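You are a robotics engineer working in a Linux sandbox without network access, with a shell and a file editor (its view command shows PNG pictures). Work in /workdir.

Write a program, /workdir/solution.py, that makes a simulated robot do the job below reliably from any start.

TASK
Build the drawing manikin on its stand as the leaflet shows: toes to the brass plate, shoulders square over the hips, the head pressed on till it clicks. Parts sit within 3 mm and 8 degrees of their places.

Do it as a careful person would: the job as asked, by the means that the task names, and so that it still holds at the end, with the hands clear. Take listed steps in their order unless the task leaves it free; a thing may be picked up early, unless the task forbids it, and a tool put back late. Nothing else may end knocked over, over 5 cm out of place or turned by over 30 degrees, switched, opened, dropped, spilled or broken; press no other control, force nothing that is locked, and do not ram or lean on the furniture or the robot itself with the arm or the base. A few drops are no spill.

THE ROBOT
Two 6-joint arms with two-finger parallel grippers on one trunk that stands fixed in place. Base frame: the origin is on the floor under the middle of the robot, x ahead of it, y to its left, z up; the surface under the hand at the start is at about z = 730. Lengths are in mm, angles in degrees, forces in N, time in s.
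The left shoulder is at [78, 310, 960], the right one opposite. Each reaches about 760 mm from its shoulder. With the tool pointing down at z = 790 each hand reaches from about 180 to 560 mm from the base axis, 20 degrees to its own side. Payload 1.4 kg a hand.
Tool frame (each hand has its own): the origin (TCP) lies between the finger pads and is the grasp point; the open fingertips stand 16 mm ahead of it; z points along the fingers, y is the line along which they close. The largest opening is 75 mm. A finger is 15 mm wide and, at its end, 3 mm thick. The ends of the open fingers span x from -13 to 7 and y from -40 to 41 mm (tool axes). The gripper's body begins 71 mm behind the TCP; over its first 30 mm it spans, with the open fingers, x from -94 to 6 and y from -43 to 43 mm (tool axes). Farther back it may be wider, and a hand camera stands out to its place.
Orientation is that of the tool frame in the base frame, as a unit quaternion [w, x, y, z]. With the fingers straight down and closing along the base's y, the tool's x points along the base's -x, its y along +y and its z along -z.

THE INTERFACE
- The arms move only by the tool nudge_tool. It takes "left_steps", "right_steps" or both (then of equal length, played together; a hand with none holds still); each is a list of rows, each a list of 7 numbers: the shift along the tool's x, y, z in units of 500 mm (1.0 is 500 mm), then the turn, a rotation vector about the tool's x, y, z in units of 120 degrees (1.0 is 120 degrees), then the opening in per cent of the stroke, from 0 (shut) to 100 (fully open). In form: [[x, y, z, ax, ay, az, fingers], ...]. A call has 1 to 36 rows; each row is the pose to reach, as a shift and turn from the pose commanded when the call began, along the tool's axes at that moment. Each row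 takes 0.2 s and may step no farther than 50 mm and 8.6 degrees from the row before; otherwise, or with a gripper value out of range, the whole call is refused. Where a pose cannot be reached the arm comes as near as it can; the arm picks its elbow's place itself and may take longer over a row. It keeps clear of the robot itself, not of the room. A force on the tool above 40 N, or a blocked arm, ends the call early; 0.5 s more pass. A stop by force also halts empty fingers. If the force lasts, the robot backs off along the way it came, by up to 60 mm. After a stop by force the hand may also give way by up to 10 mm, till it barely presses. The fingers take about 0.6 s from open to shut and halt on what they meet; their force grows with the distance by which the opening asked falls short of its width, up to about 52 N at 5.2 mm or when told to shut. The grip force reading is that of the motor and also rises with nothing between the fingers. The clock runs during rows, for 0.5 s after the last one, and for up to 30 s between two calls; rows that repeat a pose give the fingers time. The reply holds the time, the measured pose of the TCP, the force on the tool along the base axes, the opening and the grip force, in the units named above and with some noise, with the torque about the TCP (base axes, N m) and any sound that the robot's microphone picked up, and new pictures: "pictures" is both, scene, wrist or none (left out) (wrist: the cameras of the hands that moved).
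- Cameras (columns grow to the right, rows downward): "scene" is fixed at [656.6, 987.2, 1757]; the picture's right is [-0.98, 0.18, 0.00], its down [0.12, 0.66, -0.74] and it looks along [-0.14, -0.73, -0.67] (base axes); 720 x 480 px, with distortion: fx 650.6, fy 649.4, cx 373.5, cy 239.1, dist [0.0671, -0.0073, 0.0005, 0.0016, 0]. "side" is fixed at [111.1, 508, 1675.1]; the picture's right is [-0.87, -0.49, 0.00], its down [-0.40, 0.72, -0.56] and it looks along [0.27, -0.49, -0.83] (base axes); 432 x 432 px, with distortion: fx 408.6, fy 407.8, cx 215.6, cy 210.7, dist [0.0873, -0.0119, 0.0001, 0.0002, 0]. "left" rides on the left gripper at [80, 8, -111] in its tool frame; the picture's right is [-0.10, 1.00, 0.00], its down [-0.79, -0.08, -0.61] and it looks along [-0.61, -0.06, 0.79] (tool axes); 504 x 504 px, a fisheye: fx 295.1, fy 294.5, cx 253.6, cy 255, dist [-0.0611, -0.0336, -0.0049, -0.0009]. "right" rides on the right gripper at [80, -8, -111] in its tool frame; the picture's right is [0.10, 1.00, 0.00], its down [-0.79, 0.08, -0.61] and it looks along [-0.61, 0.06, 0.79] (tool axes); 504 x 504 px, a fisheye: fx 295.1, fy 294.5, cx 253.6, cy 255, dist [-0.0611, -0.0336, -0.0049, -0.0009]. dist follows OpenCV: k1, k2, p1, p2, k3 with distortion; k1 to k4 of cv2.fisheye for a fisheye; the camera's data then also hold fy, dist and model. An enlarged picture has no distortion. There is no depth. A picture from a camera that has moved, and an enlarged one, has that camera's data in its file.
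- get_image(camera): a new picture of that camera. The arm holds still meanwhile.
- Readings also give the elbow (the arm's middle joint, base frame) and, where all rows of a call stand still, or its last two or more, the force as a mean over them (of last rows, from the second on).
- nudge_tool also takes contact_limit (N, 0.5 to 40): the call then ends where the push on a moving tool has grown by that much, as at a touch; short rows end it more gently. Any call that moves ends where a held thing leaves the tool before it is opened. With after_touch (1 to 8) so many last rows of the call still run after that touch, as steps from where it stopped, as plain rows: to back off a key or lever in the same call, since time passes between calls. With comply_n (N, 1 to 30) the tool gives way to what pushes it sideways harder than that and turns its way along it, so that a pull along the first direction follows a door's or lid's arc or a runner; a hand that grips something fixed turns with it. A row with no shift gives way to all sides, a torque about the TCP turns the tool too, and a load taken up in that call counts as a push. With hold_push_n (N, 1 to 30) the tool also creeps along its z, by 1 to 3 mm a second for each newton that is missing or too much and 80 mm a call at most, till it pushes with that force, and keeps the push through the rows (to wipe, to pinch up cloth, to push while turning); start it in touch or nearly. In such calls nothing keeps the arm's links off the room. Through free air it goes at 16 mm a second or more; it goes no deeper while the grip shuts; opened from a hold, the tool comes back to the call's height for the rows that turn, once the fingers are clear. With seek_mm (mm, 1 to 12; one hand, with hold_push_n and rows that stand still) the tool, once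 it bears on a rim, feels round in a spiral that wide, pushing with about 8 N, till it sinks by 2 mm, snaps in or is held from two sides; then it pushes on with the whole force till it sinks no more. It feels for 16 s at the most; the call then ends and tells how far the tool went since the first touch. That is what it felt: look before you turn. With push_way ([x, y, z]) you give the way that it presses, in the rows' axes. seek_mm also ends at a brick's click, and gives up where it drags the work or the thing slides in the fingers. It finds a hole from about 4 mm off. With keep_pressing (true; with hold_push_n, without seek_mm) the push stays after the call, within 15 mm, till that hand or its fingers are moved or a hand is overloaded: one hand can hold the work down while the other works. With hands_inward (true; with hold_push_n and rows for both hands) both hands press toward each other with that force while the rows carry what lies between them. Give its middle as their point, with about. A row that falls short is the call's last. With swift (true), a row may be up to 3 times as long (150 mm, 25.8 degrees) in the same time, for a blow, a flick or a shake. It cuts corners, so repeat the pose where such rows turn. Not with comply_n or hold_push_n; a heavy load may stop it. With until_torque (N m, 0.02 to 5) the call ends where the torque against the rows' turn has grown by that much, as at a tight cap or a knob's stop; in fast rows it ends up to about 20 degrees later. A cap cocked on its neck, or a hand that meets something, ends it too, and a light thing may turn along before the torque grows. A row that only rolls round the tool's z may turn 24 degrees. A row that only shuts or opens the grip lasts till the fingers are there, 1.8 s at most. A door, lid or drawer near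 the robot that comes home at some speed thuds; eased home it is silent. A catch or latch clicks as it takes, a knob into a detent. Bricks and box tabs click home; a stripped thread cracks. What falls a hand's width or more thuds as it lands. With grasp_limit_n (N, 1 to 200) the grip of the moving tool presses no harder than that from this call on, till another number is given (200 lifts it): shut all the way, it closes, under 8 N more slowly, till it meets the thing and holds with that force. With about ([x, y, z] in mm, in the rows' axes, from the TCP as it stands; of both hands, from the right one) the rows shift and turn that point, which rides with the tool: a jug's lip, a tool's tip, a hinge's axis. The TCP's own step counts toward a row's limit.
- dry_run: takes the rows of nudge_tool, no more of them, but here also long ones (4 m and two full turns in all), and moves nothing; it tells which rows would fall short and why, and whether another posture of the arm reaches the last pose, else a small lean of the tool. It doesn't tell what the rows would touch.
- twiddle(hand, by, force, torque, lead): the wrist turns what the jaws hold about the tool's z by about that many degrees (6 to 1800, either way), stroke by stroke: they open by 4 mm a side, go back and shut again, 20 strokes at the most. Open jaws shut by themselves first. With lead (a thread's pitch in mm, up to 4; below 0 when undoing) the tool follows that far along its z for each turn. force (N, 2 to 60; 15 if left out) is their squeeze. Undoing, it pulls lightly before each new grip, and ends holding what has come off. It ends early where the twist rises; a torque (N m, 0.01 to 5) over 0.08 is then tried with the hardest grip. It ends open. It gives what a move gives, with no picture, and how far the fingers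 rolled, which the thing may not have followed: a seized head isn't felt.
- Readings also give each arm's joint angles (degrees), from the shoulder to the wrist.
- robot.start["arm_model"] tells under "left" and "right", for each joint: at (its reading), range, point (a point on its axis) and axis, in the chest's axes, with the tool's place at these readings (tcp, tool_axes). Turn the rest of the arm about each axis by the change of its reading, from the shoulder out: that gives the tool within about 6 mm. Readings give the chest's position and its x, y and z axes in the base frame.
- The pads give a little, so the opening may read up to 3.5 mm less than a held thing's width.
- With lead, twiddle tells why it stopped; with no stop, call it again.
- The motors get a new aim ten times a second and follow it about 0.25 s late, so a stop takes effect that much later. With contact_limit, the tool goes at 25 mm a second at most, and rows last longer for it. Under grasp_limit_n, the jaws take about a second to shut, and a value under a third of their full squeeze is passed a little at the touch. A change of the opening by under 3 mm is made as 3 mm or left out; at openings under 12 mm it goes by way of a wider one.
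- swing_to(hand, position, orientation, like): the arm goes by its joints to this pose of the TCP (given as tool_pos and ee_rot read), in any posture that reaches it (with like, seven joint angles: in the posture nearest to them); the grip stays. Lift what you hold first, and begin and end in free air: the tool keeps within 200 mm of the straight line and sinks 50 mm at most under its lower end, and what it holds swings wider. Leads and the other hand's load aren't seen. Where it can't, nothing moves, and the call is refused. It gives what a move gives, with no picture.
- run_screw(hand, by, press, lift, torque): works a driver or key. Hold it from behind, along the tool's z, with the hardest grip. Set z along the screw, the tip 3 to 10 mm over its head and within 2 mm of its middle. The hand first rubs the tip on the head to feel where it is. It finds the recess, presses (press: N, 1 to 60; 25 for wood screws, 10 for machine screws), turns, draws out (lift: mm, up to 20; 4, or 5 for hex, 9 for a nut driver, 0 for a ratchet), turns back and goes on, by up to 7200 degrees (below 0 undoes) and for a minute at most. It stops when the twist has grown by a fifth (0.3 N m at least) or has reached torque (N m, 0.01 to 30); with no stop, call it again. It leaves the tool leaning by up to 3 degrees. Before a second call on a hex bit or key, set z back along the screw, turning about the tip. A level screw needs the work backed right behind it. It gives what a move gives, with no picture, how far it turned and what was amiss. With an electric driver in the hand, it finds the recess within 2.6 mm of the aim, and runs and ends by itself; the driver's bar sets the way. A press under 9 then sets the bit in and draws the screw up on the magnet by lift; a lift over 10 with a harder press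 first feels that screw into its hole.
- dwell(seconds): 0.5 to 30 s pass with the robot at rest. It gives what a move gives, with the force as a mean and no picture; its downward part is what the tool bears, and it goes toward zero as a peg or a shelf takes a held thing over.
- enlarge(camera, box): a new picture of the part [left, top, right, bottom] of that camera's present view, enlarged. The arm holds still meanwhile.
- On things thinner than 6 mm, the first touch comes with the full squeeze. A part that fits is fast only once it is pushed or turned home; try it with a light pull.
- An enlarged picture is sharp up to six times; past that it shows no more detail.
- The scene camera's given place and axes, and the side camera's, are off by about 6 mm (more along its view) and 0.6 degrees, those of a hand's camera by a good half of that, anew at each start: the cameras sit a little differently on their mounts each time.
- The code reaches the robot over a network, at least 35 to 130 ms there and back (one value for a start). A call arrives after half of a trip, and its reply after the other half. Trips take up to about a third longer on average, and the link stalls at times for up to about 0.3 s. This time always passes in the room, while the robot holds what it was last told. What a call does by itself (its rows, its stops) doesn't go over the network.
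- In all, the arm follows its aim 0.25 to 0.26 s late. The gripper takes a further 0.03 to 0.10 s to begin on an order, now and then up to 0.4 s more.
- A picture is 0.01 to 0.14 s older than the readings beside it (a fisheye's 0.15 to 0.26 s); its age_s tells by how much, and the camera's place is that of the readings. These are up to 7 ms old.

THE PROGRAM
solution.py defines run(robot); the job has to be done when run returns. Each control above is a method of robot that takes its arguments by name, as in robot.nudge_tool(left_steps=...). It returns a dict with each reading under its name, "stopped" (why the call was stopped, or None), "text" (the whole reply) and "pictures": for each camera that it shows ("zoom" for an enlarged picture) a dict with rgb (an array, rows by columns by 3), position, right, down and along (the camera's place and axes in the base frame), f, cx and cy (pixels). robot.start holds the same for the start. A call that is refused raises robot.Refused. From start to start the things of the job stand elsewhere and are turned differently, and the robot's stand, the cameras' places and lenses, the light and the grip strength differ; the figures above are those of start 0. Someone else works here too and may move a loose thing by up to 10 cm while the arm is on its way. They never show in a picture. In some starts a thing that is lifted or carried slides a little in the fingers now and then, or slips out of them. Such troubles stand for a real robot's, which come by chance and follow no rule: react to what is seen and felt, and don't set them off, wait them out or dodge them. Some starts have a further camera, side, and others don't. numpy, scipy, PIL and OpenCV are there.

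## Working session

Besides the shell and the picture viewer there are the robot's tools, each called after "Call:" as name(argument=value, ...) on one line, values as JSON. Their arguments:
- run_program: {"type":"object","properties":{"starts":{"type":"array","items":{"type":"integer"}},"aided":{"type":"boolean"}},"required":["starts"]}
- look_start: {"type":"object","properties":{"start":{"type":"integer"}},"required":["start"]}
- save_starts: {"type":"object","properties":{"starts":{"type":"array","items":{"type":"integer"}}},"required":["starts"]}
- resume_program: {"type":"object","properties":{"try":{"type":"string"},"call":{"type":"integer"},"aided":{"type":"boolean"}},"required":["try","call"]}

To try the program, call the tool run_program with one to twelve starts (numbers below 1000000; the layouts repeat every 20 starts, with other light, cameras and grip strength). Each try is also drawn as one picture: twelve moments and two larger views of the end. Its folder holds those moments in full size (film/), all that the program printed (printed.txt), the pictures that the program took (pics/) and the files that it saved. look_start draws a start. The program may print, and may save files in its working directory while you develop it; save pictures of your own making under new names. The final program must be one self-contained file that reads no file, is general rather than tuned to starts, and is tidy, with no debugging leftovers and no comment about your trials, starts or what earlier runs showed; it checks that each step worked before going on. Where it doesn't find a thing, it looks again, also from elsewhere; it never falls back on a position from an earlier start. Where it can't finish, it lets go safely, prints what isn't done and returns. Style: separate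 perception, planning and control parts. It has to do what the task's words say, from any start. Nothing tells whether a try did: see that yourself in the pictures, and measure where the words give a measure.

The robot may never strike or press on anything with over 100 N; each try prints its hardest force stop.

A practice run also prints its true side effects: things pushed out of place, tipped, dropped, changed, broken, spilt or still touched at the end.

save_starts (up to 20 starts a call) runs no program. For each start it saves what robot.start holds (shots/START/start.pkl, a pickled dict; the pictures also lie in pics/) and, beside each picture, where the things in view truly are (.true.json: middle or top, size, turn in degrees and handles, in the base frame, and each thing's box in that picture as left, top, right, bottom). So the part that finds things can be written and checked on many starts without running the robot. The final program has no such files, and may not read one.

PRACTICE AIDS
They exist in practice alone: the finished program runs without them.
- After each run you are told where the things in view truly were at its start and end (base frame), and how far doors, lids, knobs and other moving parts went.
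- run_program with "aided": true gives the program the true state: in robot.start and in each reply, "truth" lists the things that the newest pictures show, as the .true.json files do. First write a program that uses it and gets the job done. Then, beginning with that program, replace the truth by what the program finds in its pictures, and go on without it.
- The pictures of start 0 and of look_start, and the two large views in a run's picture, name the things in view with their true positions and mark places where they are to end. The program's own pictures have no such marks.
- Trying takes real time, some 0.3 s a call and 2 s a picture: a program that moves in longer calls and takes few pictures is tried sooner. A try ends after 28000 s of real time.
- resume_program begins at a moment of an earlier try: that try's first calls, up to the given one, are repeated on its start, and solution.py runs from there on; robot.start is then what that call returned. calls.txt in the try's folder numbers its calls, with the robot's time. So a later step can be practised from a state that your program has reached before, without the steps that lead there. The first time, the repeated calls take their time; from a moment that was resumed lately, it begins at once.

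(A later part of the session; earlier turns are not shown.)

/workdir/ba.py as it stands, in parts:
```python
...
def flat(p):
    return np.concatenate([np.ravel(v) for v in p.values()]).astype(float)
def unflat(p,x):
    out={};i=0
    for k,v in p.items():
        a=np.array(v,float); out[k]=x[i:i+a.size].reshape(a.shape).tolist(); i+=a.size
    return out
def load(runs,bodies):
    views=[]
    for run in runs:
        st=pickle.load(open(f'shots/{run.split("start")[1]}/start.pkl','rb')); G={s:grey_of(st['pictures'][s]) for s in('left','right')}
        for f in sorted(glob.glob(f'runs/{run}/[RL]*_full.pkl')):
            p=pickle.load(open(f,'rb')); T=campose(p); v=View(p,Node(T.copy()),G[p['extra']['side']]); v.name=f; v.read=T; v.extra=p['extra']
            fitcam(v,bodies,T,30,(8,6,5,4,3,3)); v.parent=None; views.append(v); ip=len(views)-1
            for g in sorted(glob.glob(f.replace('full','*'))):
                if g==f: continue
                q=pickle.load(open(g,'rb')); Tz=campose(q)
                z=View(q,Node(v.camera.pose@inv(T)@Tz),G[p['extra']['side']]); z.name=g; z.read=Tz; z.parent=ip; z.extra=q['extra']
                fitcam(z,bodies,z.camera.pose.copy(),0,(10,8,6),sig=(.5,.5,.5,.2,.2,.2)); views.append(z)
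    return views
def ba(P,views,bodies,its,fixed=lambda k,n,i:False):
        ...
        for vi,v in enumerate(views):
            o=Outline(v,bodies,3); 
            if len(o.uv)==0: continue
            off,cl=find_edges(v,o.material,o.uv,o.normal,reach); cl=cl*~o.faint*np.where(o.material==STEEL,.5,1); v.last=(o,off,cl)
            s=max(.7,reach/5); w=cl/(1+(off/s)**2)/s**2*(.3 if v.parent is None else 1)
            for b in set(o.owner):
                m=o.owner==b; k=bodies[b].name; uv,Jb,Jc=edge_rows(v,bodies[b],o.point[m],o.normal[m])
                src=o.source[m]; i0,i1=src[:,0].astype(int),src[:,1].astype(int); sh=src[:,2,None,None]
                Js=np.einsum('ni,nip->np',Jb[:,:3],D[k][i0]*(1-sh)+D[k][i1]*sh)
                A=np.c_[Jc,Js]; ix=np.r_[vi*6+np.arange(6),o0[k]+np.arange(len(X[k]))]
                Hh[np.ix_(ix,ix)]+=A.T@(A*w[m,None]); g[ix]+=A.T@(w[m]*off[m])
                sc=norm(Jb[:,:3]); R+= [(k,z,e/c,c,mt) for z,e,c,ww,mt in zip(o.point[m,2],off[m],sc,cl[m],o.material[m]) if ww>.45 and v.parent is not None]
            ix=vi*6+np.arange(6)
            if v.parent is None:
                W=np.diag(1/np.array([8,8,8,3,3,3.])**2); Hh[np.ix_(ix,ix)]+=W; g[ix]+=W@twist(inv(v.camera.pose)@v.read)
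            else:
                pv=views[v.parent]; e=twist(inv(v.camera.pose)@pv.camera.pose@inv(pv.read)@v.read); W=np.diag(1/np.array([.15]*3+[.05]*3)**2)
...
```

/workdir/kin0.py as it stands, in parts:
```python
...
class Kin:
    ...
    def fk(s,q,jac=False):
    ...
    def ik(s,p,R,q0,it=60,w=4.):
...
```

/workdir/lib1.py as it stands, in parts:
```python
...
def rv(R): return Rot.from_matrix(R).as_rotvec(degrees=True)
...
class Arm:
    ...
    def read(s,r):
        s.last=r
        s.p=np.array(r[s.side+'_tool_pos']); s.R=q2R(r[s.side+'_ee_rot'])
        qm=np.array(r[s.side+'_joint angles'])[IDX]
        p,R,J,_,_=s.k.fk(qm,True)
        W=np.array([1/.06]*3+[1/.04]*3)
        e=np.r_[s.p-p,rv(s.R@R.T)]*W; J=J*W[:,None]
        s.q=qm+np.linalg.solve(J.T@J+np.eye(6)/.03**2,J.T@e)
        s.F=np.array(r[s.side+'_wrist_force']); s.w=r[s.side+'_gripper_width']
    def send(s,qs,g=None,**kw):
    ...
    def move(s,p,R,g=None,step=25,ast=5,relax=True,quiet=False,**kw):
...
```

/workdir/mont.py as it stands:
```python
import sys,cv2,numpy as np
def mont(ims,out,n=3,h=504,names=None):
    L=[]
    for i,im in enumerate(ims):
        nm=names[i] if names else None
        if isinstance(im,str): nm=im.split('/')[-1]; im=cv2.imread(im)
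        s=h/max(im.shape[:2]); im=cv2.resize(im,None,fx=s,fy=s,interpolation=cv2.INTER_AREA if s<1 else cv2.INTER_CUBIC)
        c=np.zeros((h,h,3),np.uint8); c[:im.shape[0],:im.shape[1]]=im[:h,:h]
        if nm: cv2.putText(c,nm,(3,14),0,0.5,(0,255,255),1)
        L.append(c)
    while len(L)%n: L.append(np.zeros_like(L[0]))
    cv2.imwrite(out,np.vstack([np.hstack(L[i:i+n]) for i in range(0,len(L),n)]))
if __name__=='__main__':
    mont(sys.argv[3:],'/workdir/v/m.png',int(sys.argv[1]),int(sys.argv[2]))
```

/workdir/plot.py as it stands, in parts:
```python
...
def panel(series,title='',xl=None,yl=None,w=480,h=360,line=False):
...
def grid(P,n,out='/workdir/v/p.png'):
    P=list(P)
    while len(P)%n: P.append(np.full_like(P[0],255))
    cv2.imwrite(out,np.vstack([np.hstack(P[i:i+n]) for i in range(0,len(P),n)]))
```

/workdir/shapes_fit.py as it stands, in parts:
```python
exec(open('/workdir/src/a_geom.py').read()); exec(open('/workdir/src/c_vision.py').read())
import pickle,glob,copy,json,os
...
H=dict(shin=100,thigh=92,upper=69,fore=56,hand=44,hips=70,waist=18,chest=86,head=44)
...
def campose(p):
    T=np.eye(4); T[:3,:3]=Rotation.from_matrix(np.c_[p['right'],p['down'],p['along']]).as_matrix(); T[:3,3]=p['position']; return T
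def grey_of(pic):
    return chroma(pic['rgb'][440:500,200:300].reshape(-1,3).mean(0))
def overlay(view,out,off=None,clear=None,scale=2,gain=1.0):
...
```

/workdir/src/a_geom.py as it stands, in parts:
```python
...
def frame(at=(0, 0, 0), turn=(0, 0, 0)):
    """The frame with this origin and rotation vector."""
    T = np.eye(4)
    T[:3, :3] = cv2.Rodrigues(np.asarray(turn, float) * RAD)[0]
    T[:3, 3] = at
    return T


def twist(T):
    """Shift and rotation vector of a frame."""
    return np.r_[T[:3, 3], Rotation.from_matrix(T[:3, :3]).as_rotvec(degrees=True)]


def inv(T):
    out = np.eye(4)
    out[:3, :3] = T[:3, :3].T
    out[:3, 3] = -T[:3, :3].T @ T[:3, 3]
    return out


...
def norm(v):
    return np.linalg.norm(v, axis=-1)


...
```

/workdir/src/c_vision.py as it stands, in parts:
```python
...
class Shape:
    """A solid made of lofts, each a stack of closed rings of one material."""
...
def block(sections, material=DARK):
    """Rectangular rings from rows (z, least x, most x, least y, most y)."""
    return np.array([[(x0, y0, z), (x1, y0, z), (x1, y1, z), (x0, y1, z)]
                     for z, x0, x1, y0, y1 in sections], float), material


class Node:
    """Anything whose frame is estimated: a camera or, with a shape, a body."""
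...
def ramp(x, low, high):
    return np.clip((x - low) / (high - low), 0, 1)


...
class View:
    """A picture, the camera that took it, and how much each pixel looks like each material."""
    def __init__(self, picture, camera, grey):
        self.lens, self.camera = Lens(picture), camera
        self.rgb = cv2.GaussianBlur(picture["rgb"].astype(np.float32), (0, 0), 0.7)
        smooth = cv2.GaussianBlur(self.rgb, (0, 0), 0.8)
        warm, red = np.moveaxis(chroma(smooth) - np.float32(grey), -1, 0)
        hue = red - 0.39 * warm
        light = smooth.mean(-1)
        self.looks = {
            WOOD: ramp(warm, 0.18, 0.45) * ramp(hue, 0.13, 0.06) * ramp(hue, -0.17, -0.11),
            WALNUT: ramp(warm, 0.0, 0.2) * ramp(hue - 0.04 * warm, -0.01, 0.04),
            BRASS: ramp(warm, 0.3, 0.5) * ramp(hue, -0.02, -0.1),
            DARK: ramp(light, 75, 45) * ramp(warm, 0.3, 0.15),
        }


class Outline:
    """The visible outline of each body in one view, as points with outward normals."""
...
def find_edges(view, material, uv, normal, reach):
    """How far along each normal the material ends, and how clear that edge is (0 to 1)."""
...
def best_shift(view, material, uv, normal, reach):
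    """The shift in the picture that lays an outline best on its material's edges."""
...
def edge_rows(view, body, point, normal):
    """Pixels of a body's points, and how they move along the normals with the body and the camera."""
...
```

View /workdir/v/m.png

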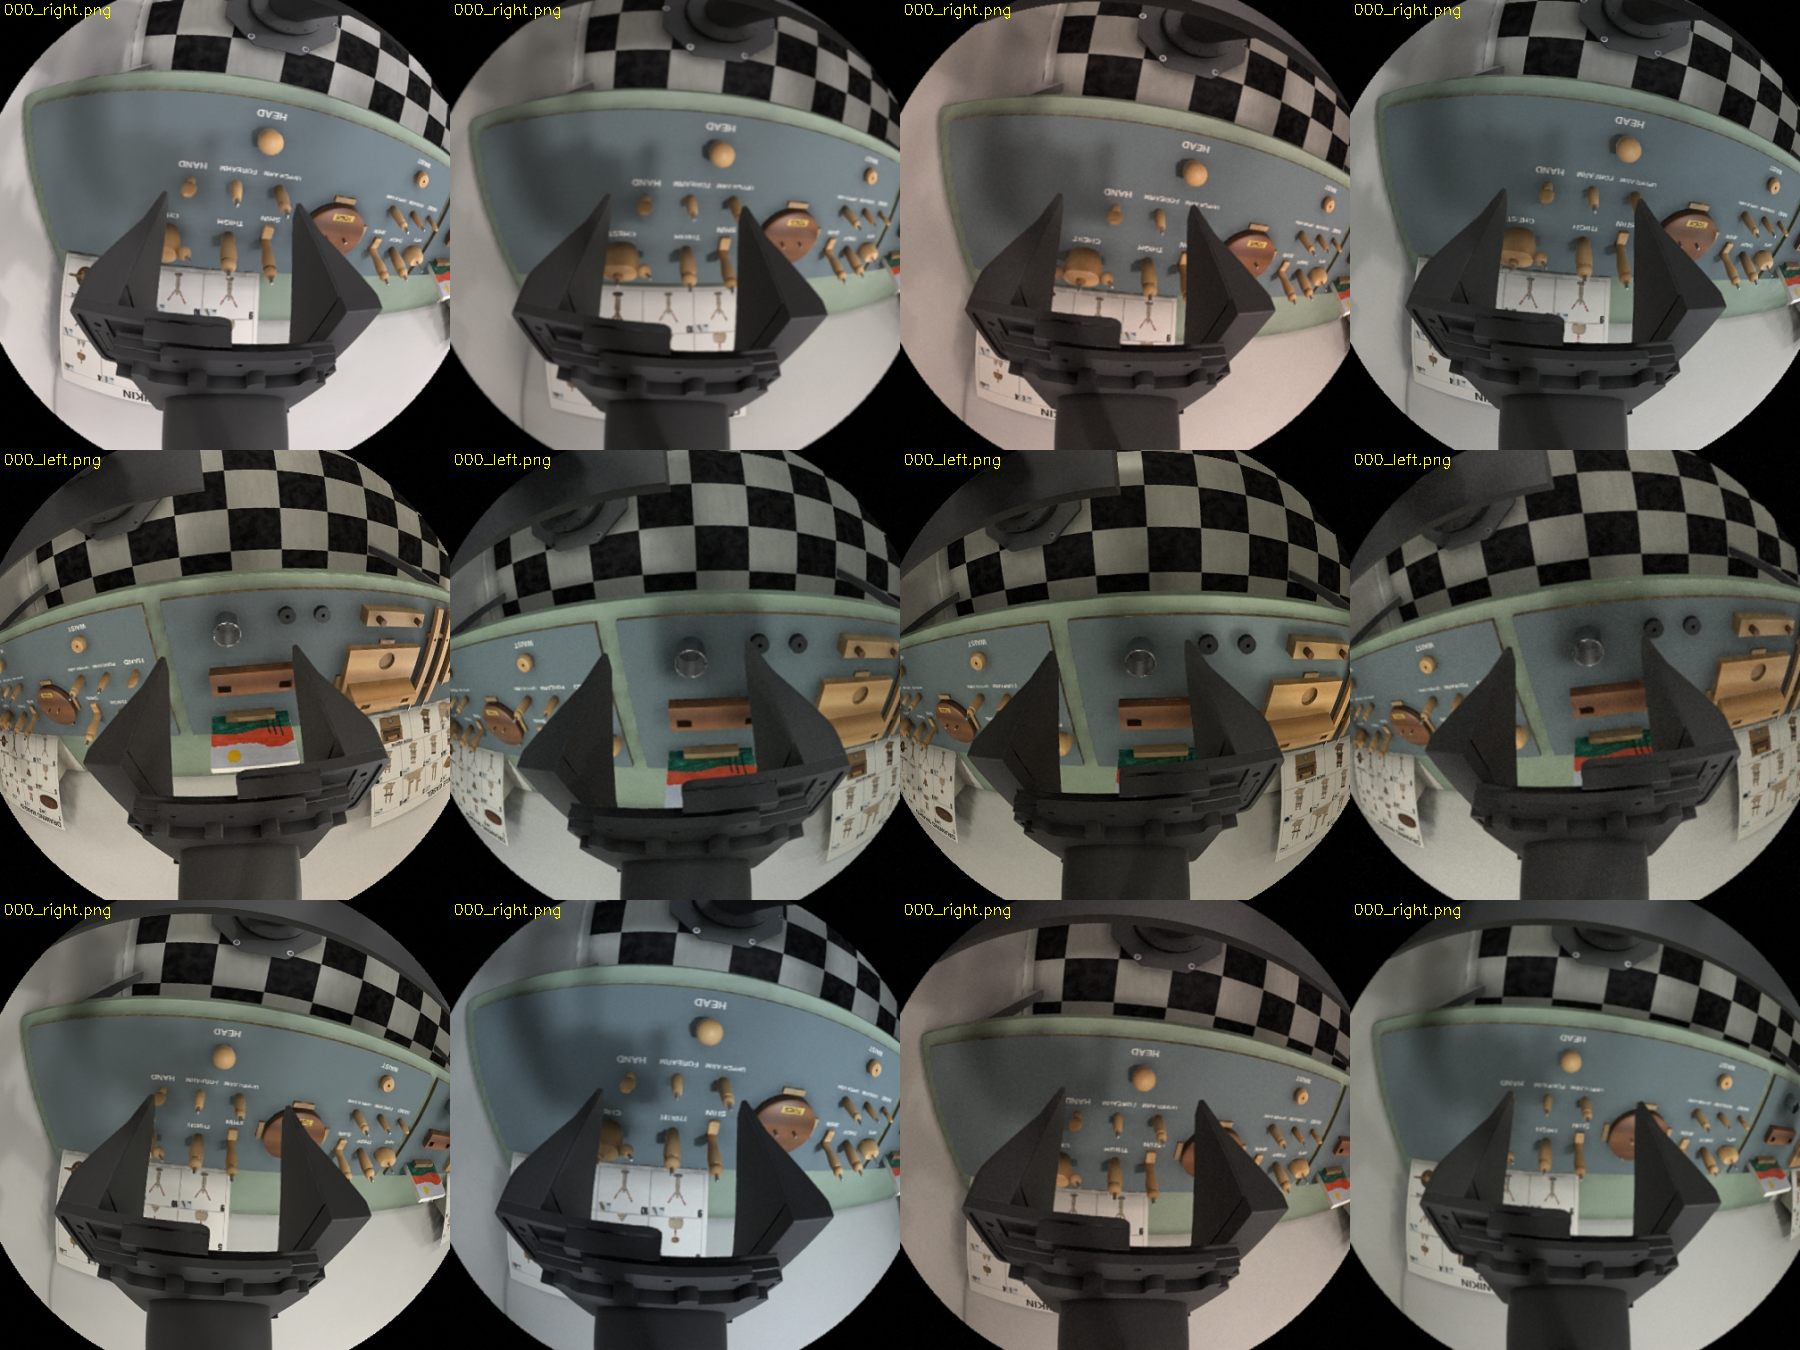

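```bash
cd /workdir; python3 - <<'E'
import re
s=open('src/c_vision.py').read()
s=s.replace("DARK: ramp(light, 75, 45) * ramp(warm, 0.3, 0.15),","DARK: -1.5 * np.log(np.minimum(light, 130) + 4),")
open('src/c_vision.py','w').write(s)
E
cat > fing.py <<'E'
from shapes_fit import *
from ba import flat,unflat
ZS=[16,13,6,-6,-20,-35,-50,-66]
F0=dict(x0=[-7,-9,-11,-16,-26,-42,-65,-92],x1=[3,5,6,6,6,6,6,6],t=[2.5,3.5,4.5,7,12,17,22,27],tip=[16],gap=[0])
def finger(p,s):
    zs=[p['tip'][0]]+ZS[1:]; g=p['gap'][0]
    return Shape(block([(z,a,b,*sorted((s*g,s*t))) for z,a,b,t in zip(zs,p['x0'],p['x1'],p['t'])][::-1]))
PALM=Shape(block([(-100,-94,6,-60,60),(-64,-94,6,-60,60)]))
def tool(p,R): T=np.eye(4); T[:3,:3]=R; T[:3,3]=p; return T
def q2R(q): return Rotation.from_quat([q[1],q[2],q[3],q[0]]).as_matrix()
cams={};views=[]
for s in range(20):
    st=pickle.load(open(f'shots/{s}/start.pkl','rb'))
    for side in('left','right'):
        p=st['pictures'][side]; M=inv(tool(st[side+'_tool_pos'],q2R(st[side+'_ee_rot'])))@campose(p)
        c=cams[s,side]=Node(M.copy()); c.prior=M; c.sig=[3.5]*3+[.35]*3
        v=View(p,c,grey_of(p)); v.w=st[side+'_gripper_width']; v.own=True; views.append(v)
for f in sorted(glob.glob('runs/007_start1/*_full.pkl'))+['runs/005_start1/a5.pkl','runs/007_start1/G0.pkl']:
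    p=pickle.load(open(f,'rb')); e=p['extra']; v=View(p,cams[1,e['side']],(0,0)); v.w=e.get('w',25.2); v.own=True; views.append(v)
def ori(yaw,pitch): return (frame(turn=(0,0,yaw))@frame(turn=(0,-pitch,0))@frame(turn=(0,180,0)))[:3,:3]
for n,R,w in(('G1',ori(0,45),75),('G3',ori(70,80),22.5),('G5',ori(20,45)@frame(turn=(0,0,-80))[:3,:3],22.5)):
    p=pickle.load(open(f'runs/007_start1/{n}.pkl','rb')); M=inv(tool([430,-60,1000],R))@campose(p)
    c=cams[n]=Node(M.copy()); c.prior=M; c.sig=[12]*3+[3]*3; v=View(p,c,(0,0)); v.w=w; v.own=False; views.append(v)
P=F0; X=flat(P); X0=X.copy(); C=list(cams.values())
def bodies(v,S): return [Node(frame((0,s*v.w/2,0)),S[s]) for s in(1,-1)]+[Node(np.eye(4),PALM)]
import sys
for it,reach in enumerate([12,10,8,8,6,6,5,5,4,4,3,3,3][:int(sys.argv[1])]):
    S={s:finger(unflat(P,X),s) for s in(1,-1)}
    D={s:np.stack([(finger(unflat(P,X+1e-3*e),s).points-S[s].points)/1e-3 for e in np.eye(len(X))],-1) for s in S}
    n=6*len(C)+len(X); H=np.zeros((n,n)); g=np.zeros(n); E=[]
    for v in views:
        B=bodies(v,S); o=Outline(v,B,4); ci=C.index(v.camera)
        ok=(o.owner<2)&~o.faint
        sh=best_shift(v,o.material[ok],o.uv[ok],o.normal[ok],20 if v.own else 40) if it==0 else np.zeros(2)
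        off,cl=find_edges(v,o.material,o.uv+sh,o.normal,reach); cl=cl*ok; v.last=(o,off,cl)
        s=max(.6,reach/4); w=cl/(1+(off/s)**2)/s**2*(.3 if v.own else 2); E+=list(off[cl>.5]); off=off+o.normal@sh
        for b in(0,1):
            m=o.owner==b; uv,Jb,Jc=edge_rows(v,B[b],o.point[m],o.normal[m]); d=D[1-2*b]
            src=o.source[m]; i0,i1=src[:,0].astype(int),src[:,1].astype(int); shr=src[:,2,None,None]
            A=np.c_[Jc,np.einsum('ni,nip->np',Jb[:,:3],d[i0]*(1-shr)+d[i1]*shr)]; ix=np.r_[ci*6+np.arange(6),6*len(C)+np.arange(len(X))]
            H[np.ix_(ix,ix)]+=A.T@(A*w[m,None]); g[ix]+=A.T@(w[m]*off[m])
    for ci,c in enumerate(C):
        ix=ci*6+np.arange(6); W=1/np.array(c.sig)**2; H[ix,ix]+=W; g[ix]+=W*twist(inv(c.pose)@c.prior)
    ix=6*len(C)+np.arange(len(X)); w=np.r_[[.1]*8,[.5]*8,[.3]*8,3,10]; H[ix,ix]+=w+(1e3 if it<2 else 1); g[ix]+=w*(X0-X)
    d=np.linalg.solve(H,g)
    for ci,c in enumerate(C): c.pose=c.pose@frame(d[ci*6:ci*6+3],d[ci*6+3:ci*6+6])
    X+=np.clip(d[ix],-3,3); print(reach,len(E),np.median(np.abs(E)).round(3))
print(unflat(P,X.round(1)))
M=np.array([np.r_[c.pose[:3,3]-c.prior[:3,3],twist(inv(c.prior)@c.pose)[3:]] for c in C[:40]]); print(M.mean(0),M.std(0),M[2:4])
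mont([overlay(v,*v.last,gain=1.6) for v in [views[1],views[-5],views[-4]]+views[-3:]],'v/m.png',3,660)
E
python3 fing.py 13
```

```text
12 7912 1.496
10 7848 1.196
8 7805 1.087
8 7842 0.417
6 7866 0.321
6 7855 0.279
5 7840 0.264
5 7843 0.248
4 7778 0.238
4 7771 0.22
3 7718 0.214
3 7691 0.2
3 7699 0.195
{'x0': [-5.7, -8.1, -14.7, -23.4, -32.3, -43.4, -63.1, -91.5], 'x1': [4.0, 6.8, 6.2, 5.5, 6.0, 5.3, 5.9, 11.2], 't': [2.4, 2.4, 4.3, 6.6, 10.7, 17.9, 23.5, 20.2], 'tip': [15.7], 'gap': [0.4]}
[-0.54  0.49  0.08 -0.01  0.04 -0.01] [2.76 1.98 3.26 0.13 0.19 0.19] [[-0.9   2.06 -5.12 -0.28 -0.23  0.32]
 [ 1.89 -1.09  3.15 -0.07  0.58 -0.2 ]]
```

View /workdir/v/m.png

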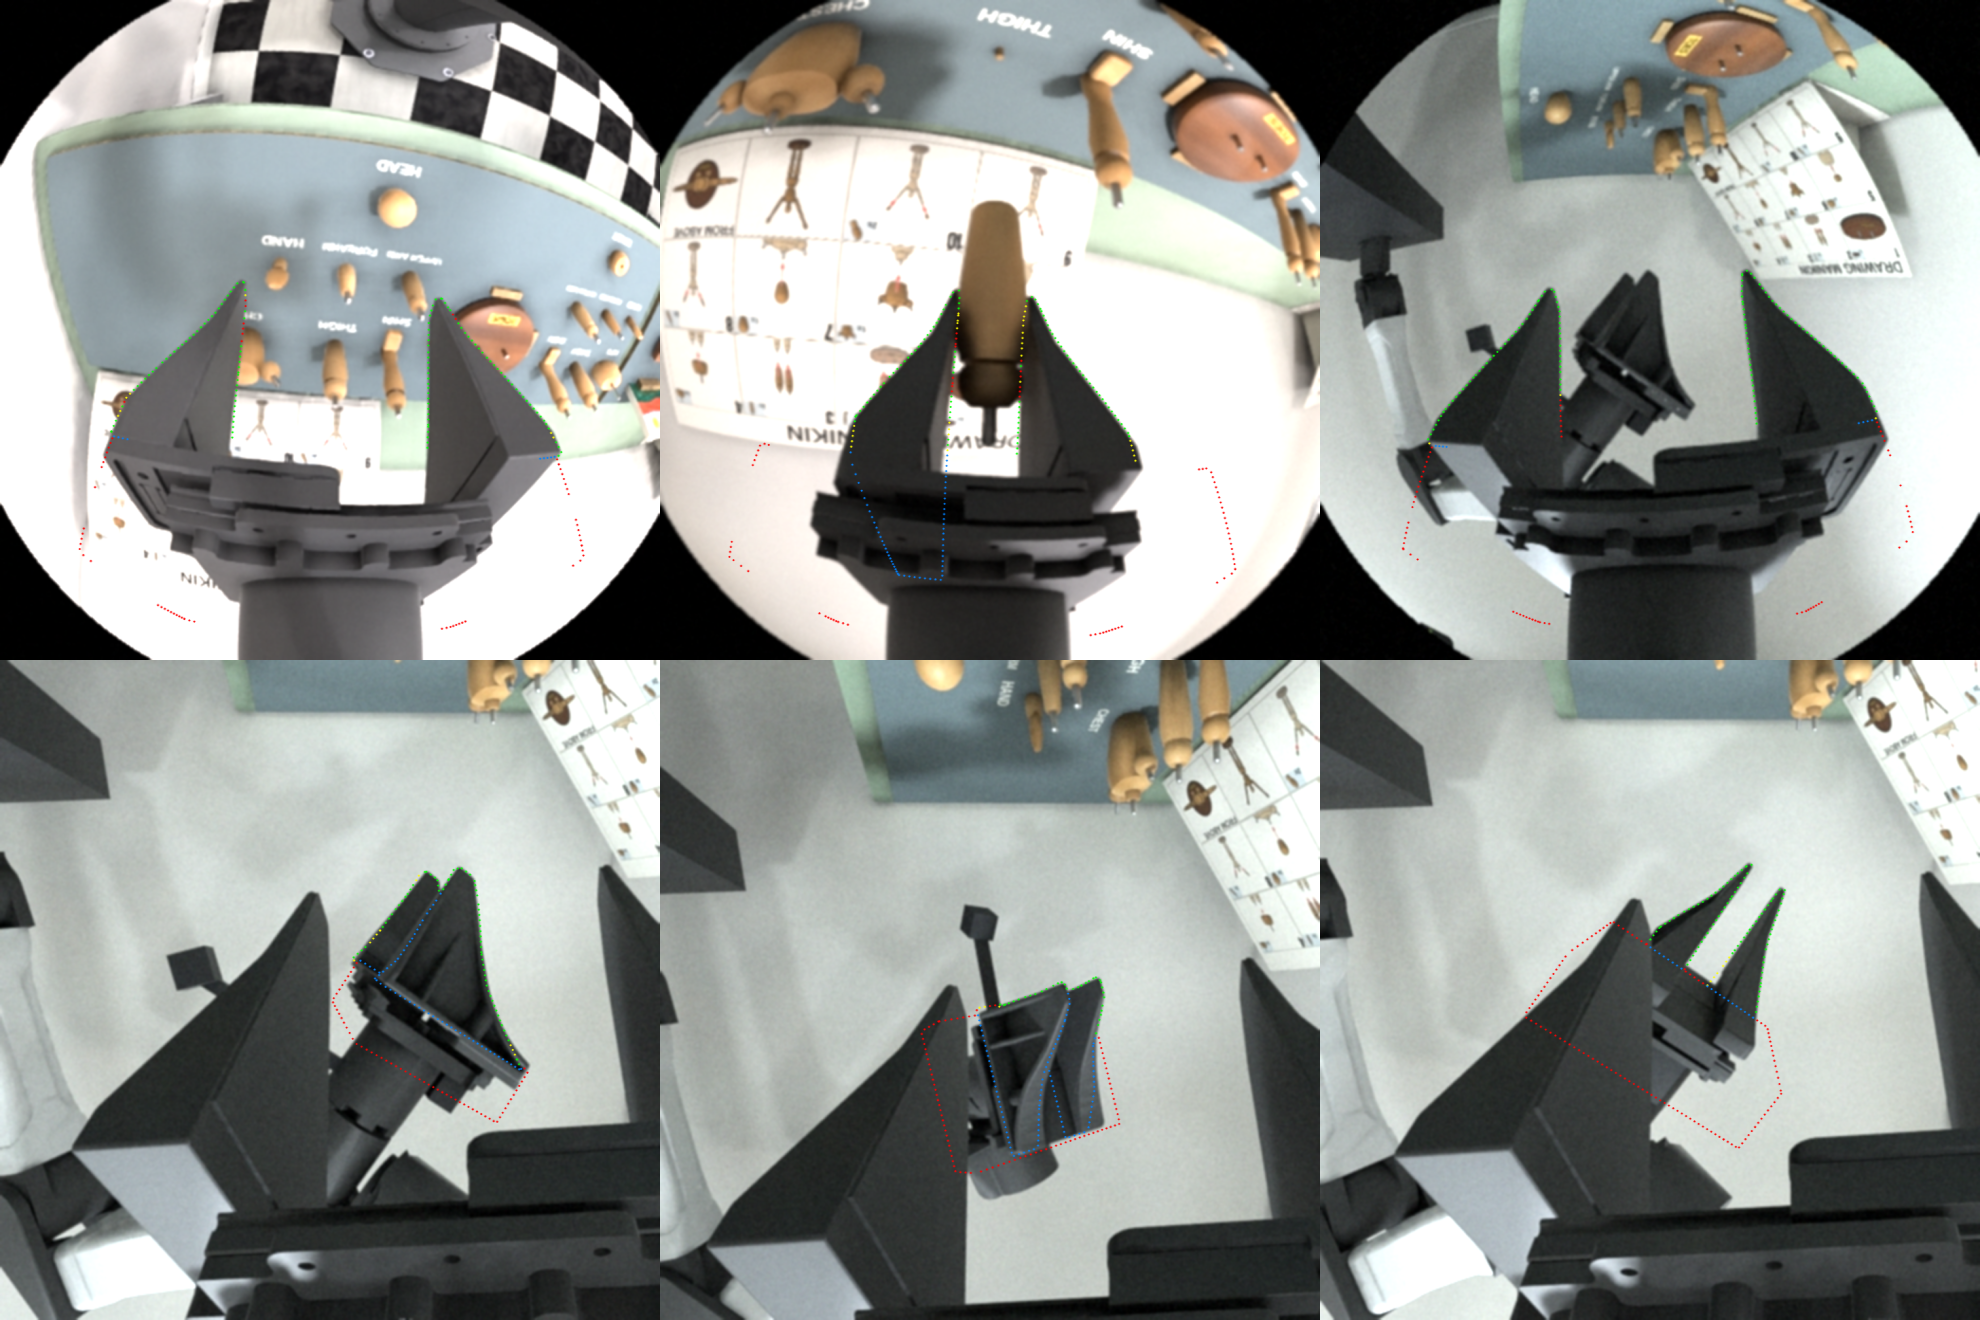

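```bash
cd /workdir; cat kin0.py lib1.py > solution.py; cat >> solution.py <<'E'
def run(robot):
    rng=np.random.default_rng(0)
    A=Arm(robot,'right'); B=Arm(robot,'left')
    r=robot.dry_run(right_steps=[[0,0,0.01,0,0,0,100]]); print(r['text'][:600])
    for X,sg in((A,1),(B,-1)):
        side=X.side
        r=robot.dwell(seconds=3); print(r[side+'_wrist_force'],r[side+'_ft_torque'])
        r=robot.swing_to(hand=side,position=list(map(float,X.p)),orientation=r[side+'_ee_rot'],like=r[side+'_joint angles'])
        p0=X.p.copy(); X.read(r); print('swing',X.p-p0,r['time_s'],r['stopped']); 
        r=robot.dwell(seconds=3); print(r[side+'_wrist_force'],r[side+'_ft_torque'])
        def go(p,R,mode,tag):
            q0=X.q.copy(); rr=rv(R@X.R.T); n=int(max(1,np.ceil(np.linalg.norm(p-X.p)/25),np.ceil(np.linalg.norm(rr)/5)))
            u=np.arange(1,n+1)/n
            if mode==1: n=n*2+2; u=np.arange(1,n+1)/n; u=u*u*(3-2*u)
            if mode==2: n=n+5; u=np.arange(1,n+1)/n
            qt,e=X.k.ik(p,R,q0); s=np.sign(qt-q0)*(abs(qt-q0)>.1)
            qs=[q0+(qt-q0)*a+X.d*s for a in u]; qs+=[qs[-1]]*2+[qt]
            X.send(qs); DATA.append(dict(side=side,q0=q0,qt=qt,s=s,q=X.q.copy(),mode=mode,tag=tag,F=X.F,T=X.last[side+'_ft_torque'],d=X.d))
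        X.move([400,-150*sg,1000],ori(10*sg,50),quiet=True)
        for i in range(9):
            c=np.array([rng.uniform(470,530),21-sg*rng.uniform(0,100),rng.uniform(900,1130)]); R=ori(sg*rng.uniform(20,65),rng.uniform(50,70))
            go(c,R,i%2,'far')
            for j in range(8):
                dv=np.array([0,0,[12,-12,6,-6][j%4]]) if j<4 else rng.normal(0,3,3)
                go(X.p+dv,R if j>=4 else X.R,i%3,'near')
        X.move([350,-250*sg,1000],ori(0,40),quiet=True)
    pickle.dump(DATA,open('data.pkl','wb'))
DATA=[]
E
```

```text
(no output)
```

Call:
run_program(starts=[1,2])

```text
start 1: the program ran to its end; ended at 358 s after 173 calls; force stops 0; side effects: none; picture: runs/008_start1/film.png
truly, at the start (base frame, mm): manikin shin middle [544.0, 136.0, 792.0], turned -90.0 degrees; manikin thigh middle [555.0, 199.0, 788.0], turned -90.0 degrees; manikin upper arm middle [455.0, 136.0, 776.0], turned -90.0 degrees; manikin forearm middle [455.0, 201.0, 770.0], turned -90.0 degrees; manikin hand middle [455.0, 266.0, 764.0], turned -90.0 degrees; manikin shin middle [544.0, -94.0, 792.0], turned -90.0 degrees; manikin thigh middle [555.0, -157.0, 788.0], turned -90.0 degrees; manikin upper arm middle [455.0, -94.0, 776.0], turned -90.0 degrees; manikin forearm middle [455.0, -159.0, 770.0], turned -90.0 degrees; manikin hand middle [455.0, -224.0, 764.0], turned -90.0 degrees; manikin hips middle [555.0, 276.0, 777.0], turned -90.0 degrees; manikin waist middle [373.0, 171.0, 751.0], turned -90.0 degrees; manikin chest middle [555.0, -264.0, 785.0], turned -90.0 degrees; manikin head middle [373.0, -129.0, 764.0], turned 180.0 degrees; rinsing cup middle [375.0, 441.0, 763.0], turned -90.0 degrees; clamp knob middle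 [365.0, 536.0, 750.0], turned 180.0 degrees
truly, at the end (base frame, mm): manikin shin middle [544.0, 136.0, 792.0], turned -90.0 degrees; manikin thigh middle [555.0, 199.0, 788.0], turned -90.0 degrees; manikin upper arm middle [455.0, 136.0, 776.0], turned -90.0 degrees; manikin forearm middle [455.0, 201.0, 770.0], turned -90.0 degrees; manikin hand middle [455.0, 266.0, 764.0], turned -90.0 degrees; manikin shin middle [544.0, -94.0, 792.0], turned -90.0 degrees; manikin thigh middle [555.0, -157.0, 788.0], turned -90.0 degrees; manikin upper arm middle [455.0, -94.0, 776.0], turned -90.0 degrees; manikin forearm middle [455.0, -159.0, 770.0], turned -90.0 degrees; manikin hand middle [455.0, -224.0, 764.0], turned -90.0 degrees; manikin hips middle [555.0, 276.0, 777.0], turned -90.0 degrees; manikin waist middle [373.0, 171.0, 751.0], turned -90.0 degrees; manikin chest middle [555.0, -264.0, 785.0], turned -90.0 degrees; manikin head middle [373.0, -129.0, 764.0], turned 180.0 degrees; rinsing cup middle [375.0, 441.0, 763.0], turned -90.0 degrees; manikin parts board middle [485.0, -99.0, 741.0], turned -90.0 degrees
every row is in reach
[0.5, 0.3, 0.6] [0.0, -0.01, 0.03]
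swing [0.2 0.  0. ] 4.4 None
[-0.4, 0.1, 0.3] [-0.01, 0.0, 0.01]
[1.0, 0.8, -0.2] [0.02, 0.02, -0.03]
swing [ 0.  -0.1  0. ] 183.8 None
[0.1, 0.0, -0.1] [-0.01, 0.0, 0.02]

start 2: the program ran to its end; ended at 373 s after 173 calls; force stops 0; side effects: none; picture: runs/008_start2/film.png
truly, at the start (base frame, mm): manikin shin middle [544.0, 136.0, 792.0], turned -90.0 degrees; manikin thigh middle [555.0, 199.0, 788.0], turned -90.0 degrees; manikin upper arm middle [455.0, 136.0, 776.0], turned -90.0 degrees; manikin forearm middle [455.0, 201.0, 770.0], turned -90.0 degrees; manikin hand middle [455.0, 266.0, 764.0], turned -90.0 degrees; manikin shin middle [544.0, -94.0, 792.0], turned -90.0 degrees; manikin thigh middle [555.0, -157.0, 788.0], turned -90.0 degrees; manikin upper arm middle [455.0, -94.0, 776.0], turned -90.0 degrees; manikin forearm middle [455.0, -159.0, 770.0], turned -90.0 degrees; manikin hand middle [455.0, -224.0, 764.0], turned -90.0 degrees; manikin hips middle [555.0, 276.0, 777.0], turned -90.0 degrees; manikin waist middle [373.0, 171.0, 751.0], turned -90.0 degrees; manikin chest middle [555.0, -264.0, 785.0], turned -90.0 degrees; manikin head middle [373.0, -129.0, 764.0], turned 180.0 degrees; rinsing cup middle [375.0, 441.0, 763.0], turned -90.0 degrees; clamp knob middle [365.0, 536.0, 750.0], turned 180.0 degrees
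truly, at the end (base frame, mm): manikin shin middle [544.0, 136.0, 792.0], turned -90.0 degrees; manikin thigh middle [555.0, 199.0, 788.0], turned -90.0 degrees; manikin upper arm middle [455.0, 136.0, 776.0], turned -90.0 degrees; manikin forearm middle [455.0, 201.0, 770.0], turned -90.0 degrees; manikin hand middle [455.0, 266.0, 764.0], turned -90.0 degrees; manikin shin middle [544.0, -94.0, 792.0], turned -90.0 degrees; manikin thigh middle [555.0, -157.0, 788.0], turned -90.0 degrees; manikin upper arm middle [455.0, -94.0, 776.0], turned -90.0 degrees; manikin forearm middle [455.0, -159.0, 770.0], turned -90.0 degrees; manikin hand middle [455.0, -224.0, 764.0], turned -90.0 degrees; manikin hips middle [555.0, 276.0, 777.0], turned -90.0 degrees; manikin waist middle [373.0, 171.0, 751.0], turned -90.0 degrees; manikin chest middle [555.0, -264.0, 785.0], turned -90.0 degrees; manikin head middle [373.0, -129.0, 764.0], turned 180.0 degrees; rinsing cup middle [375.0, 441.0, 763.0], turned -90.0 degrees; manikin parts board middle [485.0, -99.0, 741.0], turned -90.0 degrees
every row is in reach
[0.3, 0.0, 0.2] [0.01, 0.03, 0.01]
swing [ 0.2  0.  -0.1] 4.6 None
[-0.3, -0.1, -0.3] [-0.01, -0.04, -0.02]
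[0.3, 0.3, 0.0] [-0.02, 0.03, -0.03]
swing [0. 0. 0.] 191.7 None
[-0.2, -0.1, 0.4] [0.01, 0.02, 0.0]
```

```bash
cd /workdir; cat > fr.py <<'E'
from shapes_fit import *
from kin0 import Kin
from plot import panel,grid
def grav(k,q):
    p,R,J,P,A=k.fk(q,True)
    ms=[(2,.45,(P[1]+P[2])/2),(3,.5,(P[2]+P[3])/2),(4,.4,P[3]),(5,.35,P[4]),(6,.7,p+R@[-44,0,-100])]
    return np.array([sum(m*np.cross(c-P[i],[0,0,-9.81e-3])@A[i] for n,m,c in ms if n>i) for i in range(6)])
pan=[]
for s in(1,2):
    st=pickle.load(open(f'shots/{s}/start.pkl','rb')); D=pickle.load(open(f'runs/008_start{s}/data.pkl','rb'))
    for side in('right','left'):
        k=Kin(st,side); S=[d for d in D if d['side']==side]
        want=np.array([d['qt']-d['q0'] for d in S]); err=np.array([d['q']-d['qt'] for d in S]); md=np.array([d['mode'] for d in S]); far=np.array([d['tag']=='far' for d in S])
        for j in range(6):
            x=np.clip(want[:,j],-3,3); pan.append(panel([(x[md==m],err[md==m,j]) for m in range(3)],f'{s}{side} J{j+1}',yl=(-1,1)))
        pe=np.array([k.fk(d['q'])[0]-k.fk(d['qt'])[0] for d in S]); print(s,side,pe.mean(0),pe.std(0))
grid(pan,6)
E
python3 fr.py; cat plot.py
```

```text
1 right [-0.45 -0.21 -2.48] [1.25 0.85 3.19]
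1 left [-0.27 -0.08 -2.7 ] [1.49 1.21 3.35]
2 right [-0.56 -0.21 -3.27] [0.96 1.01 2.9 ]
2 left [-0.81 -0.13 -3.46] [0.83 0.78 2.73]
import numpy as np, cv2
COL=[(200,0,0),(0,0,220),(0,150,0),(0,140,220),(180,0,180),(0,0,0),(160,160,0),(120,120,120)]
def panel(series,title='',xl=None,yl=None,w=480,h=360,line=False):
    im=np.full((h,w,3),255,np.uint8)
    X=np.concatenate([np.asarray(s[0],float) for s in series]);Y=np.concatenate([np.asarray(s[1],float) for s in series])
    xl=xl or (X.min(),X.max()+1e-9); yl=yl or (Y.min(),Y.max()+1e-9)
    fx=lambda x:int(40+(x-xl[0])/(xl[1]-xl[0])*(w-50)); fy=lambda y:int(h-20-(y-yl[0])/(yl[1]-yl[0])*(h-40))
    def ticks(l):
        st=10**np.floor(np.log10((l[1]-l[0])/4)); st*= 5 if (l[1]-l[0])/st>20 else 2 if (l[1]-l[0])/st>10 else 1
        return np.arange(np.ceil(l[0]/st),np.floor(l[1]/st)+1)*st
    for t in ticks(xl): cv2.line(im,(fx(t),20),(fx(t),h-20),(225,)*3 if abs(t)>1e-9 else (150,)*3); cv2.putText(im,f'{t:g}',(fx(t)-10,h-5),0,.35,(0,0,0))
    for t in ticks(yl): cv2.line(im,(40,fy(t)),(w-10,fy(t)),(225,)*3 if abs(t)>1e-9 else (150,)*3); cv2.putText(im,f'{t:.3g}',(2,fy(t)+3),0,.35,(0,0,0))
    for i,s in enumerate(series):
        pts=[(fx(x),fy(y)) for x,y in zip(s[0],s[1]) if np.isfinite(x+y) and abs(x)<1e6 and abs(y)<1e6]
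        for p in pts: cv2.circle(im,p,1 if line or len(pts)>500 else 2,COL[i%8],-1)
        if line:
            for a,b in zip(pts,pts[1:]): cv2.line(im,a,b,COL[i%8],1)
    cv2.putText(im,title,(45,14),0,.45,(0,0,0))
    return im
def grid(P,n,out='/workdir/v/p.png'):
    P=list(P)
    while len(P)%n: P.append(np.full_like(P[0],255))
    cv2.imwrite(out,np.vstack([np.hstack(P[i:i+n]) for i in range(0,len(P),n)]))
```

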